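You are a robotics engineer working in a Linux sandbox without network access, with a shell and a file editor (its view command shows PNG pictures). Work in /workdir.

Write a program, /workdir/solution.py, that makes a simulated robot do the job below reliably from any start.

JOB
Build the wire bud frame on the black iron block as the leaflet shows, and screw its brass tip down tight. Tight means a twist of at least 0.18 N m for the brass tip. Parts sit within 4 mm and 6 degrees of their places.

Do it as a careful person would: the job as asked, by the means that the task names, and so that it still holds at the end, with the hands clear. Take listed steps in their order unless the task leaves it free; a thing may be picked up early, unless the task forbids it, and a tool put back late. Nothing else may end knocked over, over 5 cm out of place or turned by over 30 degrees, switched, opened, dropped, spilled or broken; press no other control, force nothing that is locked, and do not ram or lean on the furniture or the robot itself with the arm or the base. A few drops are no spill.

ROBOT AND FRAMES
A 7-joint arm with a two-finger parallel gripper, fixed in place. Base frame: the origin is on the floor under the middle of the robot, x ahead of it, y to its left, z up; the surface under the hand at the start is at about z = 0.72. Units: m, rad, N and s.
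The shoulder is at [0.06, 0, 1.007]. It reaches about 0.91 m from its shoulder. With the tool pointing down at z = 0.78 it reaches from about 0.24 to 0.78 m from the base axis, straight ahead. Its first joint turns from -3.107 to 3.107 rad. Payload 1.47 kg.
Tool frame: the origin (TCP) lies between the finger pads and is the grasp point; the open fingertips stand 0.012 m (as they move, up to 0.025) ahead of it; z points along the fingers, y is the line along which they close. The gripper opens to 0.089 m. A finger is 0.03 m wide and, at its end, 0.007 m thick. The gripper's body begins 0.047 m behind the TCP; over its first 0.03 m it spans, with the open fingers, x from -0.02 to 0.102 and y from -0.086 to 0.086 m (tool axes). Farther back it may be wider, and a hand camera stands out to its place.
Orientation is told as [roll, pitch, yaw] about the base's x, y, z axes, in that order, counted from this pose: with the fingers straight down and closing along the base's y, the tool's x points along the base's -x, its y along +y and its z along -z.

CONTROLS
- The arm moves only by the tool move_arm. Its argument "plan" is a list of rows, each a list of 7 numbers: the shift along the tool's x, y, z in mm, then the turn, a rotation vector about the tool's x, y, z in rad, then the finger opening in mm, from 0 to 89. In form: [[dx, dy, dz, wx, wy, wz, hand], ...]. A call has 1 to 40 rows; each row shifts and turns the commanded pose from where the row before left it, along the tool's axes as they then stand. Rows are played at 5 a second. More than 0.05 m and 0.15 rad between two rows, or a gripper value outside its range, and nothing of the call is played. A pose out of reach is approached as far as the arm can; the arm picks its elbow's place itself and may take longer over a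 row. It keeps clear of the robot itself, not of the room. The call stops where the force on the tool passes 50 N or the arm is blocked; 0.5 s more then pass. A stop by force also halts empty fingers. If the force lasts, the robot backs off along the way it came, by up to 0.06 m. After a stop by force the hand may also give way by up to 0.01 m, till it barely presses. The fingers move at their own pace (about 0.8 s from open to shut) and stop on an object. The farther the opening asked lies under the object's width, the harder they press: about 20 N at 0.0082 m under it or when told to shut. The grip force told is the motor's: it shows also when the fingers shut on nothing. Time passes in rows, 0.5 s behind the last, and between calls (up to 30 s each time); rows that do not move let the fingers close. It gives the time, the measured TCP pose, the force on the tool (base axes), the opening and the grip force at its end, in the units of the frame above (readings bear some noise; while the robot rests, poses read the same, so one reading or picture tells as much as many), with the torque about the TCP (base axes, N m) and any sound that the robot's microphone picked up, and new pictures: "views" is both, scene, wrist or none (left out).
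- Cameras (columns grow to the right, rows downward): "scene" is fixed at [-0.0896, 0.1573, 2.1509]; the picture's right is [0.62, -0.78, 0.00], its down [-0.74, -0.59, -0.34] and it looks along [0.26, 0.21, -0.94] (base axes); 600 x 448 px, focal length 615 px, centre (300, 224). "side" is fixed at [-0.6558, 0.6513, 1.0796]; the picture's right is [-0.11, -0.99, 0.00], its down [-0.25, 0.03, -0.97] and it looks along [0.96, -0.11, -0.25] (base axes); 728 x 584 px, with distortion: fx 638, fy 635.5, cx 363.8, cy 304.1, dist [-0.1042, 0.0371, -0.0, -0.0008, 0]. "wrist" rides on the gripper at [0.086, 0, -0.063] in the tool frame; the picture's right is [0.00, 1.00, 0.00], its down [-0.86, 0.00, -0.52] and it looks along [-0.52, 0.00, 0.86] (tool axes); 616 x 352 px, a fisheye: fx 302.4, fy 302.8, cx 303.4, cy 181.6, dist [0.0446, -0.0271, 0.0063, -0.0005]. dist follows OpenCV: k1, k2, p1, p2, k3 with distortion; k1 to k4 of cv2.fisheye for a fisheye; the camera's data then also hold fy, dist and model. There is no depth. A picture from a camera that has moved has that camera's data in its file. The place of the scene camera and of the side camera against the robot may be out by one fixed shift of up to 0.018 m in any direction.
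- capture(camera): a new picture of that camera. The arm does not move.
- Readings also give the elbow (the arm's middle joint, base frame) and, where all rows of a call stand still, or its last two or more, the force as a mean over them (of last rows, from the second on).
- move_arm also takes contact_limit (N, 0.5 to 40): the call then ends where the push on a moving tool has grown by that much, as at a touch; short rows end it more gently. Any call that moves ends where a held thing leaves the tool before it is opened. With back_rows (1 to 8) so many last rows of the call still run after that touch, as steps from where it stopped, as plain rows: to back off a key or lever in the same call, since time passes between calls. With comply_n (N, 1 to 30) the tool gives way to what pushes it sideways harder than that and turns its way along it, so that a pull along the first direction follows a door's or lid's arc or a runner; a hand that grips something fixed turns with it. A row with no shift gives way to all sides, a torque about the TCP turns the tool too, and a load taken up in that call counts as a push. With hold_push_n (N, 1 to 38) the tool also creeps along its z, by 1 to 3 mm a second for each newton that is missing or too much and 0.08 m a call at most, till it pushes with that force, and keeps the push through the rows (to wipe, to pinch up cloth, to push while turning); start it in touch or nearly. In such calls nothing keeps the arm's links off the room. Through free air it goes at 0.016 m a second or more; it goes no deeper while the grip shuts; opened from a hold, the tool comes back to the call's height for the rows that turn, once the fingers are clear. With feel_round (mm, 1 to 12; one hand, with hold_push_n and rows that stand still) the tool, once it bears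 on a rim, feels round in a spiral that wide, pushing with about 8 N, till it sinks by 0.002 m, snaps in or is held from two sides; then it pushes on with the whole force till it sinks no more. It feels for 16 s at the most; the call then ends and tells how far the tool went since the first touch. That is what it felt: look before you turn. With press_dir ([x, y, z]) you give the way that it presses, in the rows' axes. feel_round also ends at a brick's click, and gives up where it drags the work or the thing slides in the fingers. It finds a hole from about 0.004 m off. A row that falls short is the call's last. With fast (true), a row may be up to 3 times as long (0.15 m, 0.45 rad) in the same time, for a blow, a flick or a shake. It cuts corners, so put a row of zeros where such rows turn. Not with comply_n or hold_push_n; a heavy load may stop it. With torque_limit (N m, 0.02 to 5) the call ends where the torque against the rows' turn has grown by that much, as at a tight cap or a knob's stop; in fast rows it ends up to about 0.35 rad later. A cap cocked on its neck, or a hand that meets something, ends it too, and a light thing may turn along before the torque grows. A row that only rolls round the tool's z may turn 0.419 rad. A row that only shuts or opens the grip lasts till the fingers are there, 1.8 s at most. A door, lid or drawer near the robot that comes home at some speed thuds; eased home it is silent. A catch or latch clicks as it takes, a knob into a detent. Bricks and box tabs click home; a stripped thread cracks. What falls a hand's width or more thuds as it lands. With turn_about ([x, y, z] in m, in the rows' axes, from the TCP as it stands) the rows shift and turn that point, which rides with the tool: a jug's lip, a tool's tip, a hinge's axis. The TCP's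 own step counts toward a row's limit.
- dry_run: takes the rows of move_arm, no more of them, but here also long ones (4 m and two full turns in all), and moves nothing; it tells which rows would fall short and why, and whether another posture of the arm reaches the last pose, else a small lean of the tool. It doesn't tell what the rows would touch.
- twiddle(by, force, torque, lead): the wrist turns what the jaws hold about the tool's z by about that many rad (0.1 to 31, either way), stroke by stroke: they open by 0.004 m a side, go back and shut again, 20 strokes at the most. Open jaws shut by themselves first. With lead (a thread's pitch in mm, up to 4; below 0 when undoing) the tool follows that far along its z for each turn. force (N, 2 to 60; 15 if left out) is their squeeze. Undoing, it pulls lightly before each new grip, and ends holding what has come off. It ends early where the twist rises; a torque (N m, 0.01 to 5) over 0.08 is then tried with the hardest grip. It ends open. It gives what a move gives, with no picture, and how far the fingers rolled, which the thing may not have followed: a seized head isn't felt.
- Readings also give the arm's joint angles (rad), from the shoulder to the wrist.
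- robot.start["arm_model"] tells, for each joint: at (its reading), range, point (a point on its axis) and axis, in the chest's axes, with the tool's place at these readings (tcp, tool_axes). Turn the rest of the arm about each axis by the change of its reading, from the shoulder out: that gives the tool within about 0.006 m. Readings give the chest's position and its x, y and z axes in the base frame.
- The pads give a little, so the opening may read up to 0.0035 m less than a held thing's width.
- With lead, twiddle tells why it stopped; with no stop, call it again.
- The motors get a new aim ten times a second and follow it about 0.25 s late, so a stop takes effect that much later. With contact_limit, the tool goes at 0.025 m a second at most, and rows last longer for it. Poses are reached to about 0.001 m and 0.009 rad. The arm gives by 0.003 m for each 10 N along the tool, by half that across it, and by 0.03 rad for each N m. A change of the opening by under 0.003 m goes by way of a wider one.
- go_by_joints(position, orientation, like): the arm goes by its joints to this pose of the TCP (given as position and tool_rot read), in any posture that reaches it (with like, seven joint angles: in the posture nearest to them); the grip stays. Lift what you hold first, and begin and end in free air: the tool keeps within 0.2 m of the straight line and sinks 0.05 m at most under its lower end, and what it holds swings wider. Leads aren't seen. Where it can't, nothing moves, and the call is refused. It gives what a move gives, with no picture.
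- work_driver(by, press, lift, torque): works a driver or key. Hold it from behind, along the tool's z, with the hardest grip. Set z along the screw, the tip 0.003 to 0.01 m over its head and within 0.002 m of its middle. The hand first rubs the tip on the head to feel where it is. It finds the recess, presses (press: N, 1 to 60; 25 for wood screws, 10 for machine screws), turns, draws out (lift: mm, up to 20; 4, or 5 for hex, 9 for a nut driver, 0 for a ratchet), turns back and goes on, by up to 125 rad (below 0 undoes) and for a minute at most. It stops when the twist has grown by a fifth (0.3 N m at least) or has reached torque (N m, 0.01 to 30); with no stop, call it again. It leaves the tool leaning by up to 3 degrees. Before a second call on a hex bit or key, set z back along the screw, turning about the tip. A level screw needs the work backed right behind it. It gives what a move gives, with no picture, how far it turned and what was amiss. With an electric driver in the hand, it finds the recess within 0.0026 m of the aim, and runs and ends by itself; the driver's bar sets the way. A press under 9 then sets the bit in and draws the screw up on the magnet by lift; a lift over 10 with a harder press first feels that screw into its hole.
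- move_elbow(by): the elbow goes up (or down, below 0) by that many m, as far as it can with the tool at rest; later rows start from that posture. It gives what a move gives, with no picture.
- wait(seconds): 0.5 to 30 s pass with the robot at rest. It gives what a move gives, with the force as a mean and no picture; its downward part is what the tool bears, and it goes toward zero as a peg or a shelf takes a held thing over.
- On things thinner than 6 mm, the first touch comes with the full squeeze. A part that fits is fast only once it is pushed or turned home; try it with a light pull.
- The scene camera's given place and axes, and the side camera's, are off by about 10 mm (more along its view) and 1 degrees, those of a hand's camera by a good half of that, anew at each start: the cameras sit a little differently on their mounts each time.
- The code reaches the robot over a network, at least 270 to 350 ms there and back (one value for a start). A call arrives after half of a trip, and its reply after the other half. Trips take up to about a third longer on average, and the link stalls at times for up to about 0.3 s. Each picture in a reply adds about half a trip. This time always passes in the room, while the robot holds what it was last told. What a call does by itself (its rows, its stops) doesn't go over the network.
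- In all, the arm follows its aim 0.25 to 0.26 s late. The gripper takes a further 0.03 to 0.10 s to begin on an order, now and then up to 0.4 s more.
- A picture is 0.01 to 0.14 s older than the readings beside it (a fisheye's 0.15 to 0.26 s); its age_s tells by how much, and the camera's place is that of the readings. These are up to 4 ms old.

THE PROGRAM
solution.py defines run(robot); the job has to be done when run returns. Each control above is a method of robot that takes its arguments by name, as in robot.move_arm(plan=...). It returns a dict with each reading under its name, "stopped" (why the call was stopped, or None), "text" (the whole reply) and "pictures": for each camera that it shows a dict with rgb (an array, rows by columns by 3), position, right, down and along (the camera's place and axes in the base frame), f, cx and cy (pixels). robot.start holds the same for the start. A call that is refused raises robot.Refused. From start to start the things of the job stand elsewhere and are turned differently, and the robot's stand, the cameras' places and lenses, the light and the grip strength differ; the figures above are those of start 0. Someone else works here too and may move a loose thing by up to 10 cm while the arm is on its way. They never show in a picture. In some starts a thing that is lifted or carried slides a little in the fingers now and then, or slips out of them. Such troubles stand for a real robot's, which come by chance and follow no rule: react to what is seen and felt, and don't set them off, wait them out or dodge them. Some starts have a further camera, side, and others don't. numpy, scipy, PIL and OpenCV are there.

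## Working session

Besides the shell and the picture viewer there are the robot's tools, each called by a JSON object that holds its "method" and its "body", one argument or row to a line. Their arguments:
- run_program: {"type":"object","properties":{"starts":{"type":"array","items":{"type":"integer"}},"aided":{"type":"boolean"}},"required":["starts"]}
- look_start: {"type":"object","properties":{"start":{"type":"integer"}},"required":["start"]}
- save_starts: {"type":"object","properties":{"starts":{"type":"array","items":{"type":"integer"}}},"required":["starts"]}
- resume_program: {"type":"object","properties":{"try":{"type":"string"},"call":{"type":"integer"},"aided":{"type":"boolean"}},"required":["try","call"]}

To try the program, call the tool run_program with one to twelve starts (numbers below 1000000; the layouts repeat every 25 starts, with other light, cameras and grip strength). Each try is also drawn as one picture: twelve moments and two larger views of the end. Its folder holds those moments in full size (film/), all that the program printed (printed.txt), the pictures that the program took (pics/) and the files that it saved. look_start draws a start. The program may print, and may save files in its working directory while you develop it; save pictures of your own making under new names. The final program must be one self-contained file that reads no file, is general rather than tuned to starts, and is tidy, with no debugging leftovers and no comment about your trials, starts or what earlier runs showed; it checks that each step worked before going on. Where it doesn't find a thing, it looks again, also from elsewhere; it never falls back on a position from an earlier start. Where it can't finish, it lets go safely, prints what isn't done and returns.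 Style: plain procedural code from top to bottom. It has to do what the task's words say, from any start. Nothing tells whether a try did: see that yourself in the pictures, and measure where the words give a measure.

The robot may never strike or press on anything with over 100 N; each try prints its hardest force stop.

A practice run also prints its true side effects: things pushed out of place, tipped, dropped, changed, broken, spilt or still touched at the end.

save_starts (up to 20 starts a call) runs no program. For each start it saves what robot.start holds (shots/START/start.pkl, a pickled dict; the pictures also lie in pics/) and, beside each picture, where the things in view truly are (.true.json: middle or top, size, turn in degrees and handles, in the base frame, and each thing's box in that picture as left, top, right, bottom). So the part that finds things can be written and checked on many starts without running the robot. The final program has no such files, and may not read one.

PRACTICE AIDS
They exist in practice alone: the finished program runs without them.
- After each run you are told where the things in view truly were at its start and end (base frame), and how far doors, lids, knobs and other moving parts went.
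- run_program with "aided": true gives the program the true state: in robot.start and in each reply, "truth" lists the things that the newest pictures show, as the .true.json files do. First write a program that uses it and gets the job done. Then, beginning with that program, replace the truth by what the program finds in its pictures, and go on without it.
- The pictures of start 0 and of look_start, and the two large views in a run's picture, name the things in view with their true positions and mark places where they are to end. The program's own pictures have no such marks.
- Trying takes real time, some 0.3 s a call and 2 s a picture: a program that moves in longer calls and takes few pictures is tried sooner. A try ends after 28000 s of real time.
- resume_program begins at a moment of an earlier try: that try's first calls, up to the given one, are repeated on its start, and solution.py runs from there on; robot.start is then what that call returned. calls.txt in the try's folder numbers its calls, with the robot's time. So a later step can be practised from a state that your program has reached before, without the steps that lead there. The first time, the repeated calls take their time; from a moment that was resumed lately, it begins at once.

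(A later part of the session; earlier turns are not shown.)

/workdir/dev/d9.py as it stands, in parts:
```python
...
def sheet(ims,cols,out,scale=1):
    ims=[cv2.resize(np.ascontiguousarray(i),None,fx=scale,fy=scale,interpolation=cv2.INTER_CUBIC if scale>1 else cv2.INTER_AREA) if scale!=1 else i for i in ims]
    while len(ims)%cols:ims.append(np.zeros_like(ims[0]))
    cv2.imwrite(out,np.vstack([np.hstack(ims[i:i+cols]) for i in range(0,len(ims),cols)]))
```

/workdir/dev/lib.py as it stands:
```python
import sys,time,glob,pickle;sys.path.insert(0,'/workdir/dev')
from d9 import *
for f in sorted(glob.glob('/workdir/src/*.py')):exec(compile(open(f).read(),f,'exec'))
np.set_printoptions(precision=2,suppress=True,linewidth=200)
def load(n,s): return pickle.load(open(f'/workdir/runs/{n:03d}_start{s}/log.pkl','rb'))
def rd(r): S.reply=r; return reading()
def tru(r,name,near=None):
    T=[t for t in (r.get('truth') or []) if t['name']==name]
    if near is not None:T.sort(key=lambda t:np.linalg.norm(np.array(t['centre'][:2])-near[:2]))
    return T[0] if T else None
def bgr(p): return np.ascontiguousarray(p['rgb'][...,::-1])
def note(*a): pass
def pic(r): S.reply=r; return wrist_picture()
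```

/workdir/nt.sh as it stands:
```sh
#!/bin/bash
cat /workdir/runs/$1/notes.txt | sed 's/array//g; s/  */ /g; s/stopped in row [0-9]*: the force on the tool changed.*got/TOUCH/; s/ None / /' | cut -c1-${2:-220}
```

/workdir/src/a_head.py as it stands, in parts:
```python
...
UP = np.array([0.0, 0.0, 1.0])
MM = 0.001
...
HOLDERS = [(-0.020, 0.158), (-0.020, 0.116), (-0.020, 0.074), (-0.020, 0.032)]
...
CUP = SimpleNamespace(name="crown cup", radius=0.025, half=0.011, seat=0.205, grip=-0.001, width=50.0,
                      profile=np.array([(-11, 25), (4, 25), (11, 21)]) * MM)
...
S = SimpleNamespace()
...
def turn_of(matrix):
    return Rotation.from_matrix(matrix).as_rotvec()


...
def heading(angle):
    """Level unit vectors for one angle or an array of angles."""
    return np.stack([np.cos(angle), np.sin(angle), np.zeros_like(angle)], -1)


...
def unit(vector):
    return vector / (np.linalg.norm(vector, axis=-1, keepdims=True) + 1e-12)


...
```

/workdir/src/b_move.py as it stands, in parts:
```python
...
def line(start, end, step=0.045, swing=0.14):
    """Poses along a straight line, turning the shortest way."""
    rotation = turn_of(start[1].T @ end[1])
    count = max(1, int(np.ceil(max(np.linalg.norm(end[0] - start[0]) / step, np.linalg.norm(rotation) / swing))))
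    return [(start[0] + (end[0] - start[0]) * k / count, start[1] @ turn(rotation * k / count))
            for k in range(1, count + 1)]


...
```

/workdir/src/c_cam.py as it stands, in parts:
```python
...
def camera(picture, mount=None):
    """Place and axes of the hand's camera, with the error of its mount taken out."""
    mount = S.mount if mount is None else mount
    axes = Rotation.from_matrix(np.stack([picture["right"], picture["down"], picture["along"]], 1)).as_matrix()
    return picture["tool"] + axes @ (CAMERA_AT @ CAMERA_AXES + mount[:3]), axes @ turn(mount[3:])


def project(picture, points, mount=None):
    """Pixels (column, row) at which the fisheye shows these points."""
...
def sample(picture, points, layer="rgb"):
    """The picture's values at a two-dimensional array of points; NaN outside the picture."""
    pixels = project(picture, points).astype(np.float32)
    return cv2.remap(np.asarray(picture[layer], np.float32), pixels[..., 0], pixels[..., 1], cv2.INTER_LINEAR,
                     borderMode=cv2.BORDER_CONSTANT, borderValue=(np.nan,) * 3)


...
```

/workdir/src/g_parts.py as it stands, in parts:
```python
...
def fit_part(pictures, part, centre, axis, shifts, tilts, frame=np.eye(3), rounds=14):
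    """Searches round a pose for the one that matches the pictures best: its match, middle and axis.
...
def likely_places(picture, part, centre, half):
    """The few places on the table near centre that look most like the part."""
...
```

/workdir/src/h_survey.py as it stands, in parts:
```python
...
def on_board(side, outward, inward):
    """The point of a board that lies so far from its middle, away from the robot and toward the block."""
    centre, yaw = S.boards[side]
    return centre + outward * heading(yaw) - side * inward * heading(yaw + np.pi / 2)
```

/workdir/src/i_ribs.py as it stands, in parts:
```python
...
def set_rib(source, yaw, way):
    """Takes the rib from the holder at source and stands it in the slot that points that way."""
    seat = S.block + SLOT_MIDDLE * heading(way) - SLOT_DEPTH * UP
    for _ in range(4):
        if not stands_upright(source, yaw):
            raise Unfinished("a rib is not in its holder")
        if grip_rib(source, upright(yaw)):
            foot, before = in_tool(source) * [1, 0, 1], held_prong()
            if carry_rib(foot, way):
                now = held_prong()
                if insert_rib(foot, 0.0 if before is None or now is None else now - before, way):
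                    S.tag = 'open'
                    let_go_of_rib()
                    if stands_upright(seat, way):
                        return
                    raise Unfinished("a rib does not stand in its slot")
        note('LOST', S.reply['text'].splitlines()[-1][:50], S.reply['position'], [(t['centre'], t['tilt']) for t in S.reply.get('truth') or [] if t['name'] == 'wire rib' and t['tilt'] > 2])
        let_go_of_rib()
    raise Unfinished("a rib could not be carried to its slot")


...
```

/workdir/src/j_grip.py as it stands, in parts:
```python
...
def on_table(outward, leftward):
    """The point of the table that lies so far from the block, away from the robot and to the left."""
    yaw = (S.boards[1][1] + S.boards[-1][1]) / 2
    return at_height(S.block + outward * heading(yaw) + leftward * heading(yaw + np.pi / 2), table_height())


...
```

View /workdir/runs/017_start8/film.png

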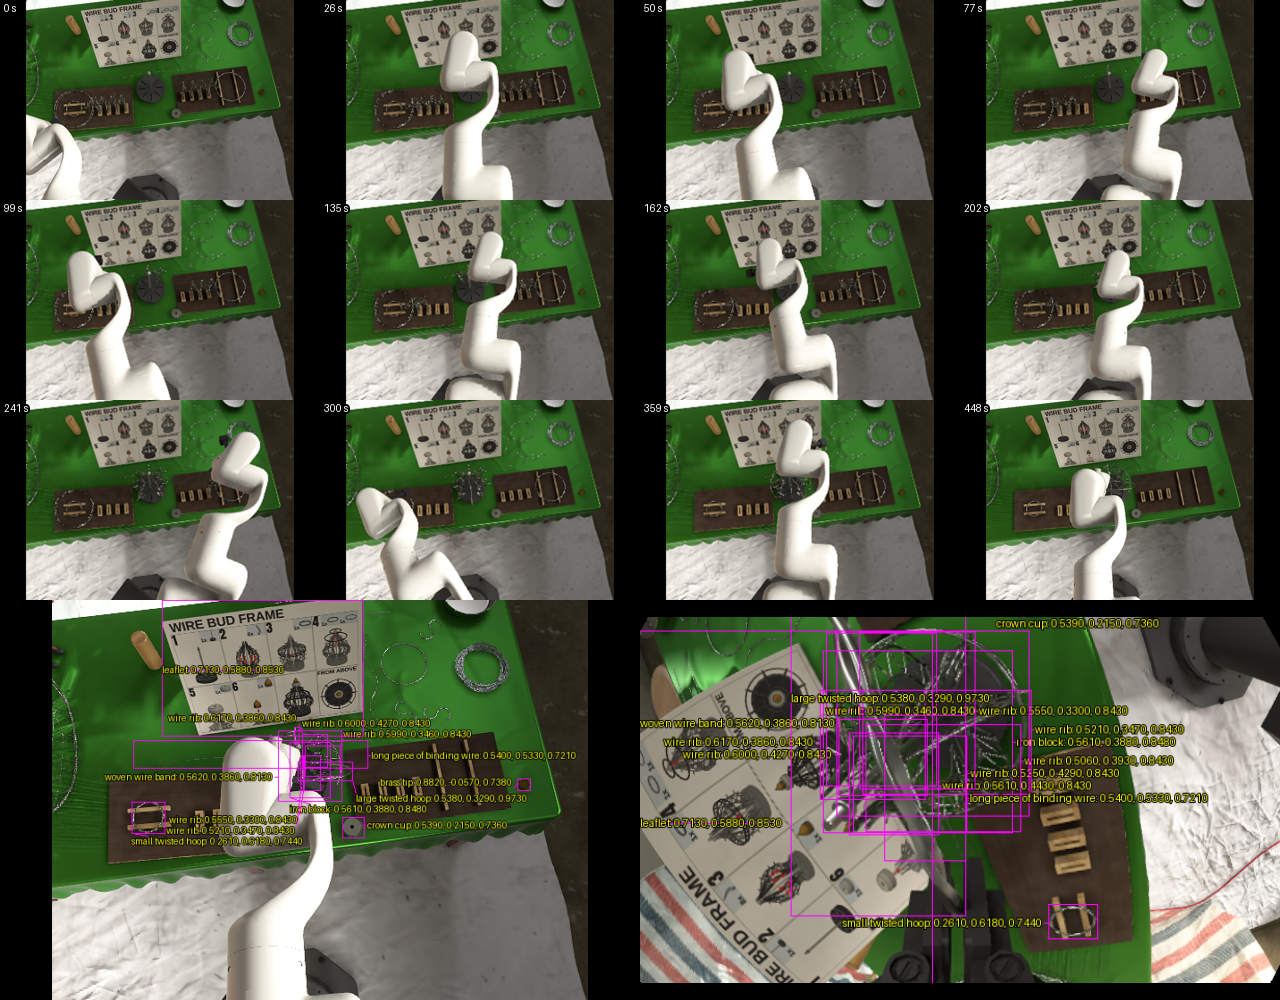

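```bash
cd /workdir && cat dev/d9.py; cat > dev/q1.py <<'EOF'
exec(open('dev/lib.py').read())
L=load(17,8)
ims=[]
for i in range(135,158):
    r=L[i]; t=tru(r,'large twisted hoop')
    p,a=rd(r)
    s=''
    if t and r.get('pictures'):
        s=str((a.T@(np.array(t['centre'])-p)*1000).round(1))+' tilt %s '%t['tilt']+str({k:v for k,v in t.items() if k not in('name','centre','box','size','tilt')})
    print(i,r['tag'],(p*1000).round(1),round(r['finger_gap']*1000,1),np.array(r['wrist_force']),s[:150], (r['stopped'] or '')[:40])
    if i in(135,138,139,145): ims.append(bgr(r['pictures']['wrist']))
cv2.imwrite('v/a.png',np.vstack([np.hstack(ims[:2]),np.hstack(ims[2:])]))
EOF
python3 dev/q1.py
```

```text
import sys;sys.path.insert(0,'/workdir/dev')
import pickle,numpy as np,cv2
S9=[0,1,2,3,5,6,7,8,9,12,13,14]
def L9(s): return pickle.load(open(f'/workdir/runs/009_start{s}/log.pkl','rb'))
def sheet(ims,cols,out,scale=1):
    ims=[cv2.resize(np.ascontiguousarray(i),None,fx=scale,fy=scale,interpolation=cv2.INTER_CUBIC if scale>1 else cv2.INTER_AREA) if scale!=1 else i for i in ims]
    while len(ims)%cols:ims.append(np.zeros_like(ims[0]))
    cv2.imwrite(out,np.vstack([np.hstack(ims[i:i+cols]) for i in range(0,len(ims),cols)]))
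135 hover [737.9  41.7 811. ] 28.2 [0.  0.3 1. ] [  0.1 -60.2  84.6] tilt 0 {'yaw': -45.0, 'foot_top_z': [0.74, 0.747]} 
136 reach [737.1  41.8 795.7] 28.2 [ 0.2 -0.7  0.5]  
137 reach [738.5  42.2 760.5] 28.2 [ 0.3 -0.5  0.9]  
138 shut [738.7  42.1 760.9] 6.8 [ 1.1  0.1 -0.4] [ -0.8 -68.8  35.1] tilt 0 {'yaw': -45.0, 'foot_top_z': [0.74, 0.747]} 
139 carry [ 483.9  357.2 1025.6] 5.5 [ 0.5 -2.6  3.8] [ 33.4 -18.2  72.5] tilt 62 {'yaw': -71.0, 'foot_top_z': [0.873, 1.047]} 
140 lower [484.9 356.5 945.2] 5.5 [ 0.  -2.4 -0.4]  
141 lower [490.2 359.5 944.9] 5.5 [ 0.3 -5.   0.3]  
142 lower [490.  360.5 945.2] 5.5 [ 0.5 -6.2 -0.3]  
143 lower [489.9 360.6 945.2] 5.5 [ 0.9 -5.9  0.7]  
144 lower [489.4 361.4 945.4] 5.5 [ 0.8 -4.3  0.1]  
145 lower [488.  362.2 939.1] 5.5 [ 0.3 -1.5  0.7] [ 50.9 -12.8  58. ] tilt 68 {'yaw': -76.0, 'foot_top_z': [0.786, 0.982]} stopped in row 1: the force on the tool 
146 lower [ 485.1  358.8 1020.7] 6.0 [ 1.4  0.9 -0.8] [ 46.5 -26.2  56.6] tilt 61 {'yaw': -74.0, 'foot_top_z': [0.877, 1.066]} 
147 lower [487.1 359.4 944.4] 5.6 [ 0.6 -0.2  0. ]  
148 lower [490.9 361.5 944.6] 5.6 [-0.5 -3.8 -0.1]  
149 lower [490.8 361.7 944.7] 5.6 [-1.1 -4.4 -1. ]  
150 lower [490.4 361.6 944.6] 5.6 [ 1.5 -2.5 -1.6]  
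151 lower [488.9 362.5 945.2] 5.6 [ 1.7 -4.  -1.8]  
152 lower [488.7 363.2 938.4] 5.6 [ 1.2 -2.1 -0.3] [ 50.9 -14.8  57.3] tilt 69 {'yaw': -75.0, 'foot_top_z': [0.784, 0.982]} stopped in row 1: the force on the tool 
153 lower [ 484.3  357.6 1024.9] 6.3 [ 1.   1.6 -0.8] [ 46.4 -29.   56.7] tilt 59 {'yaw': -74.0, 'foot_top_z': [0.883, 1.07]} 
154 lower [486.7 358.6 948.5] 5.3 [ 1.1  0.4 -0.6]  
155 lower [489.6 362.  946.8] 5.3 [ 0.1 -3.1 -1.3]  
156 lower [489.7 362.5 936.6] 5.3 [ 0.9 -0.2  0.1] [ 50.3 -17.5  58.9] tilt 69 {'yaw': -72.0, 'foot_top_z': [0.78, 0.978]} stopped in row 1: the force on the tool 
157 lower [ 484.2  359.2 1023. ] 5.9 [ 0.2 -0.4 -0.4] [ 47.  -26.5  58.2] tilt 60 {'yaw': -74.0, 'foot_top_z': [0.879, 1.067]} 
```

View /workdir/v/a.png

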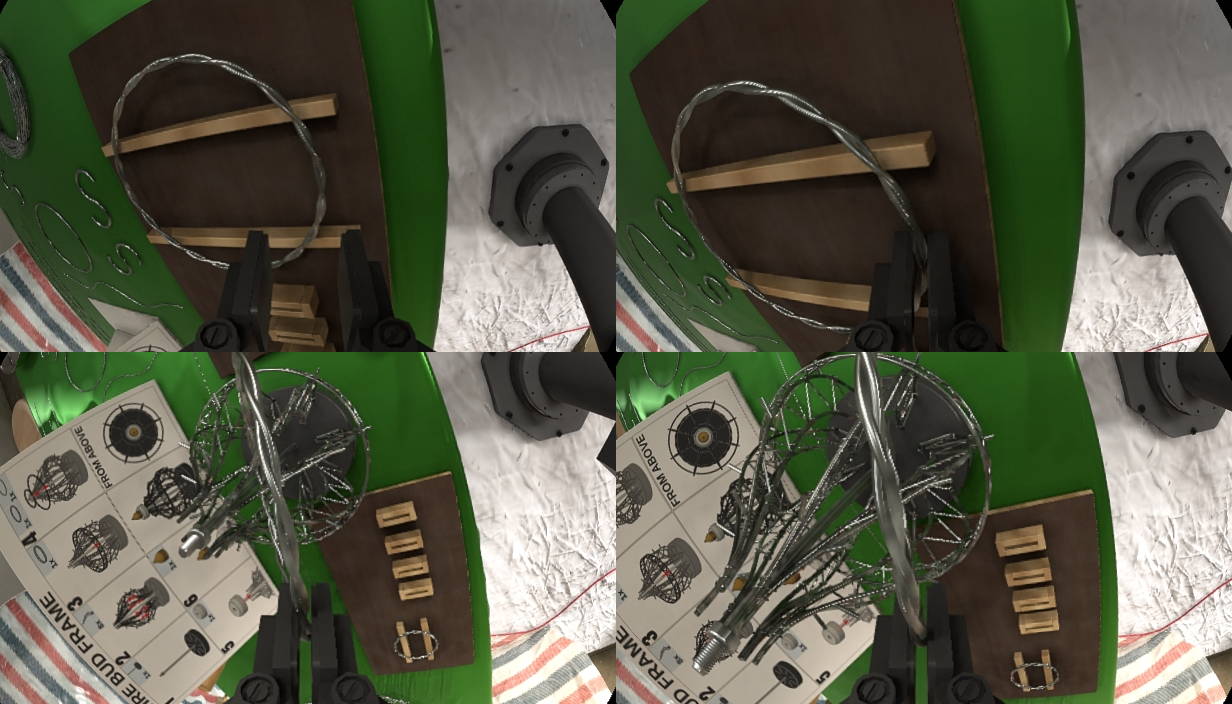

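```bash
cd /workdir && ./nt.sh 017_start6 160 | grep -i cup; cat > dev/q1.py <<'EOF'
exec(open('dev/lib.py').read())
ims=[]
for s,idx in((8,None),(6,None)):
    L=load(17,s)
    first=[i for i,r in enumerate(L) if r['tag']=='search' and r.get('pictures')][0]
    for i in range(first,first+3):
        r=L[i];vars(S).update(r['state']);p=pic(r)
        t=tru(r,'crown cup')
        im=bgr(p)
        if t:
            c=np.array(t['centre']);f=fit_part([p],CUP,c,UP,[.001]*3,[.12,.12,0]);print(s,i,t['centre'],t['tilt'],f)
        ims.append(im)
sheet(ims,3,'v/a.png',0.75)
EOF
python3 dev/q1.py
```

```text
[121|339] search crown cup 0.825 [490.44 353.05 741.24]
[123|350] stereo crown cup 0.585 [489.53 348.35 730.12] [ 0.24 -0.11 0.97]
[123|350] refit crown cup 0.586 0.188 tilt 15.101 [ -2.78 -0.76 -205.4 ]
[164|497] search crown cup 0.553 [381.14 264.55 737.02]
[166|506] stereo crown cup 0.321 [392.81 270.04 737.89] [0.3 0.17 0.94]
[167|513] search crown cup 0.557 [ 647.55 -241.02 733.24]
[169|523] stereo crown cup 0.310 [ 615.47 -220.76 736.93] [-0.01 0.13 0.99]
[170|532] search crown cup 0.508 [751.64 527.97 734.81]
[172|542] stereo crown cup 0.474 [713.87 572.93 734.61] [0.38 0.03 0.92]
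[172|542] refit crown cup 0.475 0.405 tilt 23.047 [-3.32 -1.16 4.03]
[172|542] plan crown cup cost 70.349 lift 8.449 lean 0.874 roll 0.037
[172|542] UNFINISHED the crown cup is out of reach
8 105 [0.539, 0.215, 0.736] 12 (0.94980397078791, array([0.54, 0.22, 0.74]), array([-0.18,  0.14,  0.97]))
8 106 [0.539, 0.215, 0.736] 12 (0.06597691052979815, array([0.54, 0.21, 0.74]), array([-0.06, -0.03,  1.  ]))
8 107 [0.539, 0.215, 0.736] 12 (0.20801212019084583, array([0.54, 0.22, 0.74]), array([-0.11,  0.11,  0.99]))
6 102 [0.464, 0.26, 0.731] 0 (0.9498428015773677, array([0.46, 0.26, 0.73]), array([-0.04,  0.08,  1.  ]))
6 103 [0.464, 0.26, 0.731] 0 (0.07193713544500438, array([0.46, 0.26, 0.73]), array([-0.06, -0.03,  1.  ]))
6 104 [0.464, 0.26, 0.731] 0 (0.19842436264002936, array([0.46, 0.26, 0.73]), array([0.09, 0.08, 0.99]))
```

View /workdir/v/a.png

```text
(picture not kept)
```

```bash
cd /workdir; cat > dev/q1.py <<'EOF'
exec(open('dev/lib.py').read())
ims=[]
for s,first in((8,124),(6,120)):
    L=load(17,s)
    for i in range(first,first+3):
        r=L[i];vars(S).update(r['state']);p=pic(r)
        t=tru(r,'crown cup')
        im=bgr(p)
        if t:
            c=np.array(t['centre']);f=fit_part([p],CUP,c,UP,[.001]*3,[.12,.12,0]);print(s,i,t['centre'],t['tilt'],f)
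            if i==first:
                print([ (q*1000).round() for q in likely_places(p,CUP,on_table(0,-.25),.33)])
        ims.append(im)
sheet(ims,3,'v/a.png',0.75)
EOF
python3 dev/q1.py
```

```text
8 124 [0.539, 0.215, 0.736] 12 (0.1902468561698764, array([0.54, 0.22, 0.74]), array([0.2 , 0.11, 0.97]))
[array([540., 444., 744.]), array([531., -57., 744.]), array([564.,  -0., 744.])]
8 125 [0.539, 0.215, 0.736] 12 (0.19015958839252678, array([0.54, 0.21, 0.74]), array([ 0.1 , -0.  ,  0.99]))
8 126 [0.539, 0.215, 0.736] 12 (0.8209873679043251, array([0.54, 0.22, 0.74]), array([-0.03,  0.06,  1.  ]))
6 120 [0.464, 0.26, 0.731] 0 (0.16188165714643843, array([0.46, 0.26, 0.73]), array([0.09, 0.05, 1.  ]))
[array([484., 356., 743.]), array([469., 538., 743.]), array([532., 445., 743.])]
6 121 [0.464, 0.26, 0.731] 0 (0.24541683253330204, array([0.46, 0.26, 0.73]), array([ 0.03, -0.  ,  1.  ]))
6 122 [0.464, 0.26, 0.731] 0 (0.8383523720848329, array([0.46, 0.26, 0.73]), array([0.04, 0.02, 1.  ]))
```

View /workdir/v/a.png

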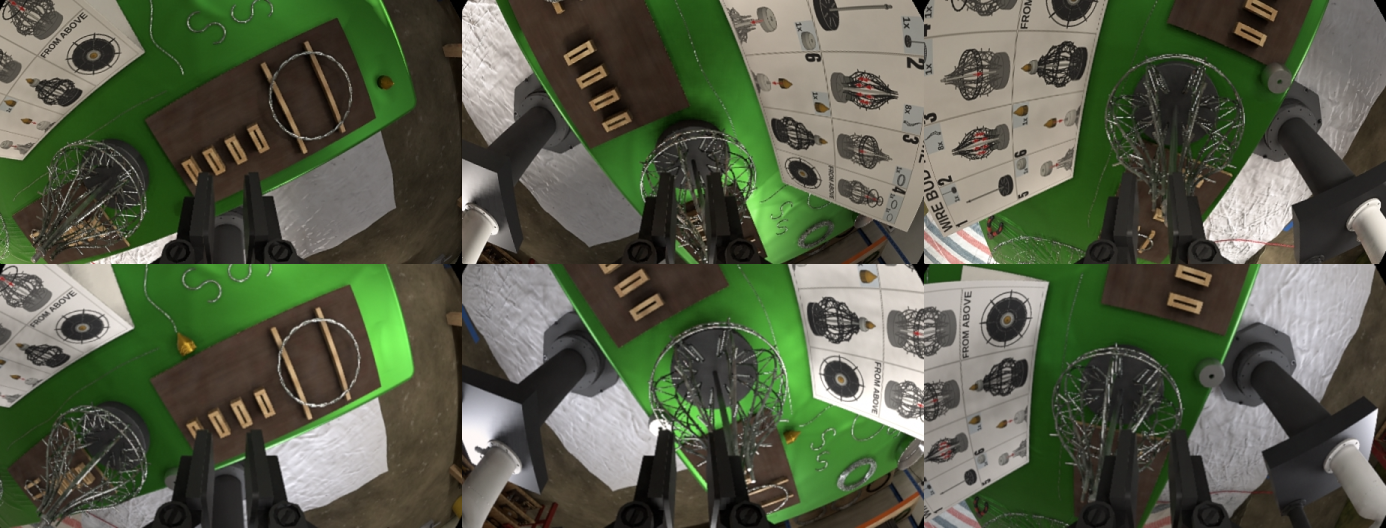

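```bash
cd /workdir && ./nt.sh 017_start12 150 | grep -i "tip" | grep -v refit | head -14; echo; ./nt.sh 017_start13 150 | grep -i "tip" | grep -v refit | head -36
```

```text
[148|416] search brass tip 0.937 [ 906.35 -131.32 743.89]
[150|426] stereo brass tip 0.943 [ 905.82 -135.9 740.2 ] [-0.07 0.02 1. ]
[209|612] search brass tip 0.813 [ 906.68 -136.82 728.96]
[211|623] stereo brass tip 0.957 [ 906.36 -135.65 738.25] [-0.08 0. 1. ]
[211|623] plan brass tip cost 5.610 lift 4.961 lean 0.800 roll -0.114
[213|633] hover brass tip 0.761 [ 906.98 -136.03 737.86] [0. 0. 1.]
[213|633] plan brass tip cost 5.034 lift 4.924 lean 0.800 roll -0.113
[214|637] hover brass tip 0.740 [ 907.16 -136.42 737.88] [0. 0. 1.]
[214|637] plan brass tip cost 5.034 lift 4.903 lean 0.800 roll -0.113
[217|644] shut brass tip 25.600 [ 0.4 -0.2 -0.4]
[219|652] search brass tip 0.924 [ 850.27 -103.47 742.68]
[221|662] stereo brass tip 0.856 [ 850.2 -109.78 736.84] [ 0.21 0.97 -0.13]
[221|662] plan brass tip cost 26.870 lift 13.238 lean 0.379 roll -1.590
[224|671] hover brass tip 0.830 [ 850.09 -109.91 735.5 ] [ 0.2 0.96 -0.19]

[122|358] search brass tip 0.929 [ 571.87 -348.83 739.01]
[124|368] stereo brass tip 0.840 [ 564.39 -352. 737.37] [ 0.05 -0.01 1. ]
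[180|555] search brass tip 0.788 [ 569.27 -354.72 743.87]
[182|565] stereo brass tip 0.846 [ 565.18 -351.79 736.73] [0.1 0.03 0.99]
[182|565] plan brass tip cost 3.987 lift 5.098 lean 0.300 roll 0.603
[184|576] hover brass tip 0.808 [ 564.12 -352.22 737.29] [0. 0. 1.]
[184|576] plan brass tip cost 3.086 lift 5.146 lean 0.300 roll 0.603
[185|580] hover brass tip 0.708 [ 564.07 -352.32 737.34] [0. 0. 1.]
[185|580] plan brass tip cost 3.069 lift 5.090 lean 0.300 roll 0.603
[187|585] MISSED brass tip [-3.79 2.43 -2.85]
[189|590] search brass tip 0.778 [ 570.78 -355.62 745.23]
[191|600] stereo brass tip 0.845 [ 564.49 -351.47 736.93] [0.06 0.02 1. ]
[191|600] plan brass tip cost 3.643 lift 5.187 lean 0.300 roll 0.606
[193|612] hover brass tip 0.593 [ 564.34 -351.79 737.39] [0. 0. 1.]
[193|612] plan brass tip cost 3.156 lift 8.080 lean 0.200 roll 0.605
[194|616] hover brass tip 0.727 [ 564.77 -351.98 737.33] [0. 0. 1.]
[194|616] plan brass tip cost 3.124 lift 8.141 lean 0.200 roll 0.605
[197|623] shut brass tip 26.000 [-0.7 -0.2 1.5]
[203|640] search brass tip 0.632 [708.42 192.67 738.95]
[205|651] stereo brass tip 0.707 [709.93 192.02 745.3 ] [ 0.07 -0.06 1. ]
[205|651] plan brass tip cost 0.445 lift 5.066 lean 0.000 roll -0.991
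[207|659] hover brass tip 0.652 [709.22 192.05 746.4 ] [0. 0. 1.]
[207|659] plan brass tip cost 0.306 lift 5.029 lean 0.000 roll -0.991
[208|663] hover brass tip 0.705 [709.08 192.22 746.4 ] [0. 0. 1.]
[208|663] plan brass tip cost 0.306 lift 5.030 lean 0.000 roll -0.991
[211|670] shut brass tip 26.100 [-0.1 -0.3 1. ]
[212|675] LOST brass tip stopped in row 19: the held thing left the tool; the command [0.6941, -0.0028, 1.0348]
[213|678] search brass tip 0.863 [671.08 108.28 745.34]
[215|688] stereo brass tip 0.457 [666.19 103.95 731.46] [0.71 0.7 0.11]
[215|688] plan brass tip cost 275.812 lift 91.936 lean 1.084 roll 0.190
[217|696] hover brass tip 0.907 [666.61 104.14 730.67] [0.71 0.7 0.1 ]
[217|696] plan brass tip cost 275.215 lift 92.161 lean 1.101 roll 0.136
[218|699] hover brass tip 0.847 [666.89 104.04 731.1 ] [0.71 0.7 0.07]
[218|699] plan brass tip cost 272.923 lift 91.308 lean 1.096 roll 0.209
[221|706] shut brass tip 14.000 [ 0.1 -0.3 1.3]
[222|708] MISSED brass tip [ 0.83 -1.83 2.35]
```

```bash
cd /workdir && cat > dev/q1.py <<'EOF'
exec(open('dev/lib.py').read())
for s,rng in((12,range(213,219)),(13,list(range(184,188))+list(range(196,203))+list(range(208,213)))):
    L=load(17,s)
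    for i in rng:
        r=L[i]; t=tru(r,'brass tip'); p,a=rd(r)
        print(s,i,r['tag'],(p*1000).round(1),'lean %.2f'%np.arccos(-a[2,2]),'g',round(r['finger_gap']*1000,1),np.array(r['wrist_force']),(t['centre'],t['tilt'],(a.T@(np.array(t['centre'])-p)*1000).round(1)) if t and r.get('pictures') else '',(r['stopped'] or '')[:110])
EOF
python3 dev/q1.py; grep -h "held thing left\|LOST" runs/01[0-7]*/notes.txt | cut -c1-200
```

```text
12 213 hover [ 899.7 -133.3  803. ] lean 0.80 g 47.4 [ 0.1  1.3 -0.5] ([0.907, -0.136, 0.738], 0, array([-41.3,   0.6,  50.8])) 
12 214 reach [ 900.1 -135.5  787.4] lean 0.80 g 47.4 [-0.5  0.7 -0.5]  
12 215 reach [ 899.7 -135.1  752.6] lean 0.80 g 47.4 [-0.3 -0.2 -0.4]  
12 216 shut [ 899.8 -134.8  752.8] lean 0.80 g 25.6 [ 0.4 -0.2 -0.4] ([0.906, -0.137, 0.738], 0, array([-6.1,  0.5, 15. ])) 
12 217 carry [ 889.6  -98.6 1045.2] lean 0.79 g 13.5 [ 0.4  2.9 -0.3] ([0.851, -0.11, 0.733], 90, array([-247.4,   20. ,  193.7])) stopped in row 14: the held thing left the tool; the commanded pose is now the measured one
12 218 search [ 749.6  145.9 1034.5] lean 0.27 g 13.5 [-0.1 -0.5  1.5] ([0.851, -0.11, 0.733], 90, array([-35.8, 269.9, 304.2])) 
13 184 hover [ 559.3 -349.9  799.2] lean 0.30 g 48.0 [0.  0.3 0.1] ([0.564, -0.352, 0.738], 0, array([22.5,  2.5, 57.1])) 
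13 185 reach [ 560.8 -351.   783.8] lean 0.30 g 48.0 [0.7 0.4 0.6]  
13 186 reach [ 562.3 -349.9  747.9] lean 0.30 g 48.0 [ 0.5 -1.   0.2]  
13 187 reach [ 560.6 -350.9 1015.6] lean 0.23 g 48.0 [-0.2 -0.1 -0.8]  
13 196 shut [ 560.2 -350.3  750.7] lean 0.20 g 26.0 [-0.7 -0.2  1.5] ([0.564, -0.351, 0.738], 0, array([ 1.2,  0.7, 13.2])) 
13 197 carry [705.1 192.7 773.6] lean 0.20 g 25.6 [-0.3 -1.  -1. ] ([0.709, 0.193, 0.761], 0, array([ 1.3, -0.3, 13.1])) 
13 198 putdown [705.5 193.  759.7] lean 0.21 g 25.6 [ 0.9  0.6 -0.3]  stopped in row 1: the force on the tool changed by as much as was asked; the commanded pose now lies on the ro
13 199 release [705.4 192.7 760.4] lean 0.20 g 37.9 [0.5 0.7 0.1]  
13 200 release [702.2 190.8 790.4] lean 0.20 g 37.9 [ 0.1 -0.2 -0.7]  
13 201 release [ 699.1  190.8 1016.3] lean 0.20 g 37.9 [ 0.   0.6 -1.8]  
13 202 search [ 719.3  192.9 1037.5] lean 0.24 g 37.9 [-0.1  0.1  0.1] ([0.709, 0.193, 0.747], 0, array([-79.5,  -2.3, 279.6])) 
13 208 reach [706.7 192.6 792.7] lean 0.01 g 48.0 [ 0.4 -0.5 -0.3]  
13 209 reach [706.8 192.4 757.7] lean 0.01 g 48.0 [0.5 0.3 0. ]  
13 210 shut [706.9 192.6 758.5] lean 0.01 g 26.1 [-0.1 -0.3  1. ] ([0.708, 0.192, 0.747], 0, array([ 1.3, -0.2, 11.5])) 
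13 211 carry [ 694.1   -2.8 1034.8] lean 0.01 g 14.1 [ 0.1 -0.8 -1.6] ([0.667, 0.105, 0.733], 90, array([ -28.4, -104.9,  302.7])) stopped in row 19: the held thing left the tool; the commanded pose is now the measured one
13 212 search [ 728.2  196.1 1039. ] lean 0.21 g 14.1 [-0.6 -0.6 -0.1] ([0.667, 0.105, 0.733], 90, array([-146.3,   69.9,  281.7])) 
[30|98] LOST stopped in row 11: the held thing left the tool; t [0.6397, 0.2019, 1.0874] [([0.645, 0.239, 0.858], 19), ([0.649, 0.252, 0.846], 4), ([0.671, -0.171, 0.846], 4)]
[40|112] LOST stopped in row 10: the held thing left the tool; t [0.6213, 0.1444, 1.0676] [([0.624, 0.15, 0.846], 4)]
[212|675] LOST brass tip stopped in row 19: the held thing left the tool; the command [0.6941, -0.0028, 1.0348]
[34|103] LOST stopped in row 12: the held thing left the tool; t [0.177, 0.6006, 1.1269] [([0.216, 0.715, 0.734], 99), ([0.148, 0.655, 0.846], 4)]
```

```bash
cd /workdir && ls runs | tr '\n' ' '; grep -h "large hoop" runs/01[3-7]*/notes.txt | grep "shut\|held\|lowered" | cut -c1-130; cat > dev/q1.py <<'EOF'
exec(open('dev/lib.py').read())
E=[];A=[]
for s in (0,2,12,13):
    L=load(17,s)
    for r,n in zip(L,L[1:]):
        if r['call'][0]=='move_arm' and not r['stopped']:
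            p,a=rd(r);q,b=n['state']['pose']
            pl=np.array(r['call'][1]['plan']);still=(np.abs(pl[-1,:6]).max()<1e-9)
            E.append([still,np.linalg.norm(p-q)*1000,np.linalg.norm(turn_of(a.T@b))])
E=np.array(E)
for k in(0,1):
    e=E[E[:,0]==k];print(k,len(e),np.percentile(e[:,1],[50,90,99]),np.percentile(e[:,2]*1000,[50,90,99]))
print(L[50]['text'])
EOF
python3 dev/q1.py
```

```text
003_start4 004_start4 005_start4 006_start4 007_start4 008_start4 009_start0 009_start1 009_start12 009_start13 009_start14 009_start2 009_start3 009_start5 009_start6 009_start7 009_start8 009_start9 010_start1 010_start13 010_start21 010_start3 011_start0 011_start13 011_start14 011_start15 011_start2 011_start21 011_start8 011_start9 012_start1 012_start10 012_start11 012_start12 012_start13 012_start14 012_start15 012_start2 012_start3 012_start5 012_start6 012_start7 013_start1 014_start1 015_start1 016_start1 017_start0 017_start12 017_start13 017_start14 017_start18 017_start2 017_start6 017_start8 [33|354] shut large hoop 6.900 [ 0.  -0.2 -0.2]
[34|360] held large hoop 0.706 moved [0.21 1.66 1.7 ] [-0.17 -0.86  0.22]
[36|365] lowered large hoop [ 0.09 -0.17 -0.39] False 6.900
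[128|396] shut large hoop 7.200 [-0.3  0.4  0.4]
[129|402] held large hoop 0.679 moved [-1.32  2.    3.29] [ 0.43 -1.24  0.32]
[132|409] lowered large hoop [ 0.62  0.11 -0.72] False 7.200
[159|462] shut large hoop 7.000 [ 0.8 -0.5  0.9]
[160|468] held large hoop 0.777 moved [-1.13  0.25  4.14] [-0.45 -1.33  0.34]
[163|475] lowered large hoop [ 1.44  1.3  -1.92] False 7.000
[133|407] shut large hoop 7.000 [1.6 0.1 0.5]
[134|414] held large hoop 0.450 moved [ 9.3   0.24 10.57] [-1.55  0.7  -0.17]
[136|419] lowered large hoop [-0.95  1.25 -1.46] False 6.700
[143|419] shut large hoop 6.900 [-0.7  0.8  2.4]
[144|425] held large hoop 0.790 moved [-2.08  0.67 10.59] [-4.93 -1.63  0.41]
[150|436] lowered large hoop [-0.28 -2.81 -1.25] False 6.900
[135|406] shut large hoop 6.700 [0.6 0.2 0. ]
[136|412] held large hoop 0.752 moved [-0.96  1.13  1.72] [-0.1  -0.37  0.09]
[140|420] lowered large hoop [-0.25 -0.37 -0.46] False 6.700
[139|414] shut large hoop 6.800 [ 1.1  0.1 -0.4]
[140|420] held large hoop 0.440 moved [  0.44  -1.01 -12.  ] [-0.72  2.68 -0.69]
[146|428] lowered large hoop [-0.89  1.95 63.45] True 5.500
[147|430] held large hoop 0.486 moved [ 1.39  0.73 -2.18] [ 2.1   0.58 -0.27]
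[153|439] lowered large hoop [-0.95  0.87 61.48] True 5.600
[154|441] held large hoop 0.508 moved [ 0.04 -1.49 -3.65] [ 3.25 -0.39 -0.11]
[157|446] lowered large hoop [ 0.48  0.27 59.77] True 5.300
0 253 [2.26 4.27 6.95] [ 5.36 10.39 13.52]
1 739 [1.89 3.72 6.44] [ 5.06  9.63 13.68]
time_s: 141.4
position: [0.6957, -0.0558, 0.8951]
tool_rot: [-0.005, -0.004, 1.569]
wrist_force: [-0.2, 0.1, 1.5]
ft_torque: [0.12, -0.09, 0.05]
finger_gap: 0.0029
grasp_force: 20.2
joint angles: [-0.073, 0.639, -0.021, 1.354, 0.017, 1.143, 1.475]
elbow: [0.2772, -0.0176, 1.2113]
joints allow a turn about the tool's z of: [1.745, -4.887]
chest position: [0.0, 0.0002, 1.0069]
chest axes: [[1.0, 0.0, 0.0], [0.0, 1.0, 0.0], [0.0, 0.0, 1.0]]
stopped in row 1: the force on the tool changed by as much as was asked; the commanded pose now lies on the row's line, as far along as the tool got
```

```bash
cd /workdir && cat > dev/q1.py <<'EOF'
exec(open('dev/lib.py').read())
for n,s in ((13,1),(14,1),(17,0),(17,2),(17,6),(17,8),(17,12),(17,13)):
    L=load(n,s);o=[]
    for i,r in enumerate(L):
        if r['tag'] in('shut','carry','lower') and r.get('pictures') and 5<r['finger_gap']*1000<8:
            t=tru(r,'large twisted hoop');p,a=rd(r)
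            if t:o.append(f"{r['tag']} {(a.T@(np.array(t['centre'])-p)*1000).round()} t{t['tilt']} F{r['grasp_force']}")
    fin=[tru(r,'large twisted hoop') for r in L if tru(r,'large twisted hoop')][-1]
    print(n,s,o[:3],fin['centre'][2],fin['tilt'])
    # slides of ribs
EOF
python3 dev/q1.py; for s in 0 2 6 8 12 13; do echo $s $(./nt.sh 017_start$s | grep "probe 0 0" | awk '{print $6}'); done; grep -h "held woven\|held small\|held crown\|held brass" runs/017*/notes.txt | cut -c1-100
```

```text
13 1 [] 0.744 0
14 1 [] 0.871 0
17 0 ['shut [  1. -69.  35.] t0 F20.1', 'carry [  1. -68.  37.] t1 F20.1', 'lower [  1. -69.  37.] t2 F20.1'] 0.871 0
17 2 ['shut [ -1. -69.  35.] t0 F27.8', 'carry [ -1. -66.  43.] t6 F27.4', 'lower [ -1. -67.  42.] t1 F27.5'] 0.871 0
17 6 ['shut [  0. -68.  35.] t0 F26.9', 'carry [ -1. -68.  36.] t1 F27.2', 'lower [ -0. -68.  36.] t1 F27.2'] 0.871 0
17 8 ['shut [ -1. -69.  35.] t0 F27.6', 'carry [ 33. -18.  73.] t62 F26.5', 'lower [ 51. -13.  58.] t68 F25.9'] 0.973 60
17 12 ['shut [  0. -69.  36.] t0 F27.2', 'carry [ -0. -69.  37.] t1 F27.3', 'lower [ -0. -68.  38.] t1 F27.0'] 0.871 0
17 13 ['shut [  1. -69.  36.] t0 F22.5', 'carry [  4. -43.  75.] t39 F22.1', 'lower [  3. -67.  39.] t4 F22.5'] 0.871 0
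0 0.110 0.312 0.147 0.024 0.097 -0.076 -0.257 -0.588
2 0.210 0.291 1.856 -0.044 0.288 3.143 3.143 0.833 -0.117
6 -0.074 0.085 0.150 1.951 0.256 0.232 0.457 0.168
8 -0.036 0.149 0.324 0.450 -0.335 0.521 0.363 -0.120
12 0.813 -2.090 -2.090 0.987 0.987 0.356 -0.086 -0.051 -0.500 0.048
13 0.310 0.605 -0.532 -0.197 -0.133 0.383 0.081 0.211
[106|306] held woven band 0.465 moved [-1.76 -1.38  2.02] [-0.7  -1.58  0.01]
[151|468] held small hoop 0.585 moved [0.02 0.35 0.42] [-0.05  1.4  -0.02]
[169|527] held crown cup 0.759 moved [ 0.76  0.49 -0.42] [ 0.08  0.35 -0.  ]
[214|653] held brass tip 0.850 moved [ 0.52  0.54 -0.48] [ 0.02 -0.41 -0.  ]
[125|324] held woven band 0.540 moved [-1.48  1.97  3.27] [ 0.32 -1.35  0.  ]
[178|527] held small hoop 0.706 moved [-0.28  0.72  2.47] [ 0.01 -8.38  0.01]
[201|592] held crown cup 0.729 moved [ 1.32  0.9  -0.93] [0.64 0.24 0.  ]
[110|314] held woven band 0.520 moved [-4.01  0.45  2.11] [-0.38 -0.15  0.  ]
[151|473] held small hoop 0.617 moved [1.84 0.21 1.07] [-0.03 -3.67 -0.02]
[171|533] held crown cup 0.708 moved [ 1.18  0.12 -0.96] [-0.1   1.16 -0.02]
[117|320] held woven band 0.564 moved [-1.56  0.37  1.31] [-0.92 -0.8  -0.  ]
[165|489] held small hoop 0.678 moved [-0.06  0.46  1.95] [-0.09 -4.25 -0.05]
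[199|608] held crown cup 0.774 moved [ 1.5   0.37 -0.83] [0.13 0.71 0.03]
[239|724] held brass tip 0.870 moved [ 1.63  0.65 -1.11] [ 0.06 -0.45 -0.  ]
[112|313] held woven band 0.509 moved [-1.76  1.7   3.47] [ 0.21 -1.12  0.  ]
[155|473] held small hoop 0.653 moved [0.65 0.6  1.59] [-0.06 -1.63 -0.03]
[115|320] held woven band 0.527 moved [-4.02  1.24  1.34] [-0.18  0.05 -0.  ]
```

```bash
cd /workdir && cat > dev/q1.py <<'EOF'
exec(open('dev/lib.py').read())
L=load(17,18)
ims=[bgr(L[i]['pictures']['wrist']) for i in range(30,55) if L[i].get('pictures')]
print([(i,L[i]['tag']) for i in range(30,55) if L[i].get('pictures')])
L=load(17,14)
ims=ims[:3]+[bgr(L[83]['pictures']['wrist'])]
sheet(ims,2,'v/a.png',1.2)
EOF
python3 dev/q1.py
```

```text
[(30, 'over'), (32, 'closed'), (33, 'lift'), (35, 'over'), (37, 'closed'), (40, 'over'), (42, 'closed'), (45, 'over'), (47, 'closed'), (50, 'over'), (52, 'closed')]
```

View /workdir/v/a.png

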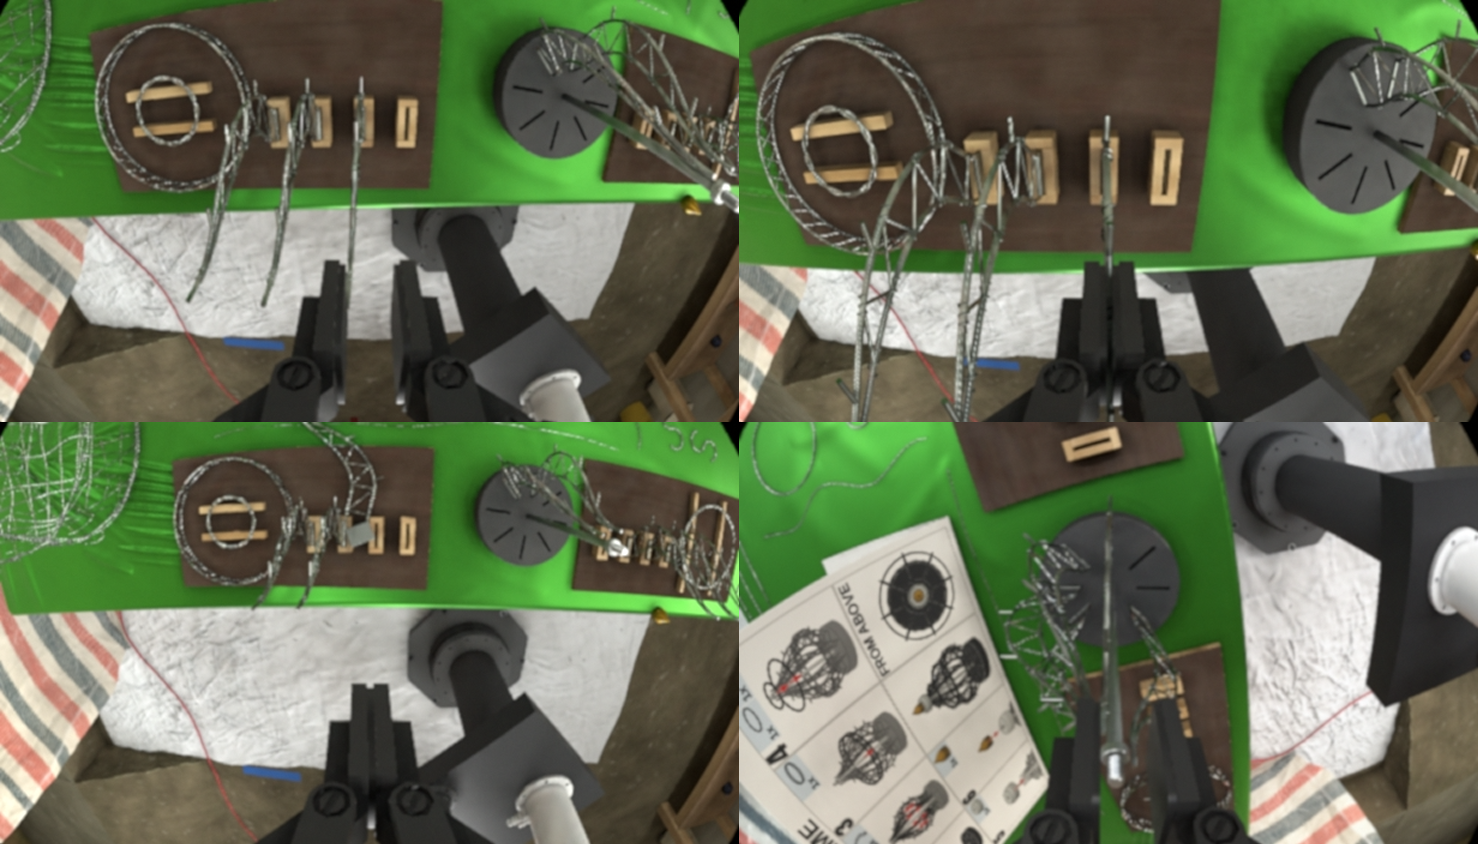

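```bash
cd /workdir && cat > dev/q1.py <<'EOF'
exec(open('dev/lib.py').read())
C=[]
for s in (0,2,6,8,12,13,14,18):
    L=load(17,s)
    st=L[20]['state'];vars(S).update(st)
    for i,r in enumerate(L[:75]):
        if not r.get('pictures') or 'wrist' not in r['pictures']:continue
        p=pic(r);eye=camera(p)[0]
        for side in(1,-1):
            for k,h in enumerate(HOLDERS):
                f=on_board(side,*h);y=S.boards[side][1]
                t=tru(r,'wire rib',f)
                if not t or np.linalg.norm(np.array(t['centre'][:2])-f[:2])>0.02 or t['tilt']>1:continue
                d=eye-(f+0.11*UP);n=abs(unit(d)@heading(y+np.pi/2))
                rr,zz=np.meshgrid(np.arange(-40,65,.25)*MM,np.arange(245,-5,-.25)*MM)
                pts=f+rr[...,None]*heading(y)+zz[...,None]*UP
                px=project(p,pts[::50,::50])
                if px.min()<0 or px[...,0].max()>616 or px[...,1].max()>352:continue
                C.append((n/np.linalg.norm(d),s,i,side,k,sample(p,pts)))
                C.sort(key=lambda c:-c[0]);C=C[:40]
print([(round(c[0],1),)+c[1:5] for c in C[:8]])
A=np.array([c[5] for c in C]);med=np.median(A,0)
ims=[med]+[c[5] for c in C[:3]]
out=[]
for im in ims:
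    im=np.ascontiguousarray(np.clip(np.nan_to_num(im)*1.3,0,255).astype(np.uint8)[...,::-1])
    for z in range(0,245,20):cv2.putText(im,str(z),(0,int((245-z)*4)),0,.4,(0,255,255));cv2.line(im,(25,int((245-z)*4)),(35,int((245-z)*4)),(0,255,255))
    for x in range(-20,65,20):cv2.putText(im,str(x),(int((x+40)*4),12),0,.4,(0,255,255));cv2.line(im,(int((x+40)*4),0),(int((x+40)*4),20),(0,255,255))
    out.append(im)
sheet(out[:3],3,'v/a.png')
EOF
python3 dev/q1.py
```

```text
[(np.float64(0.0), 6, 44, -1, 1)]
```

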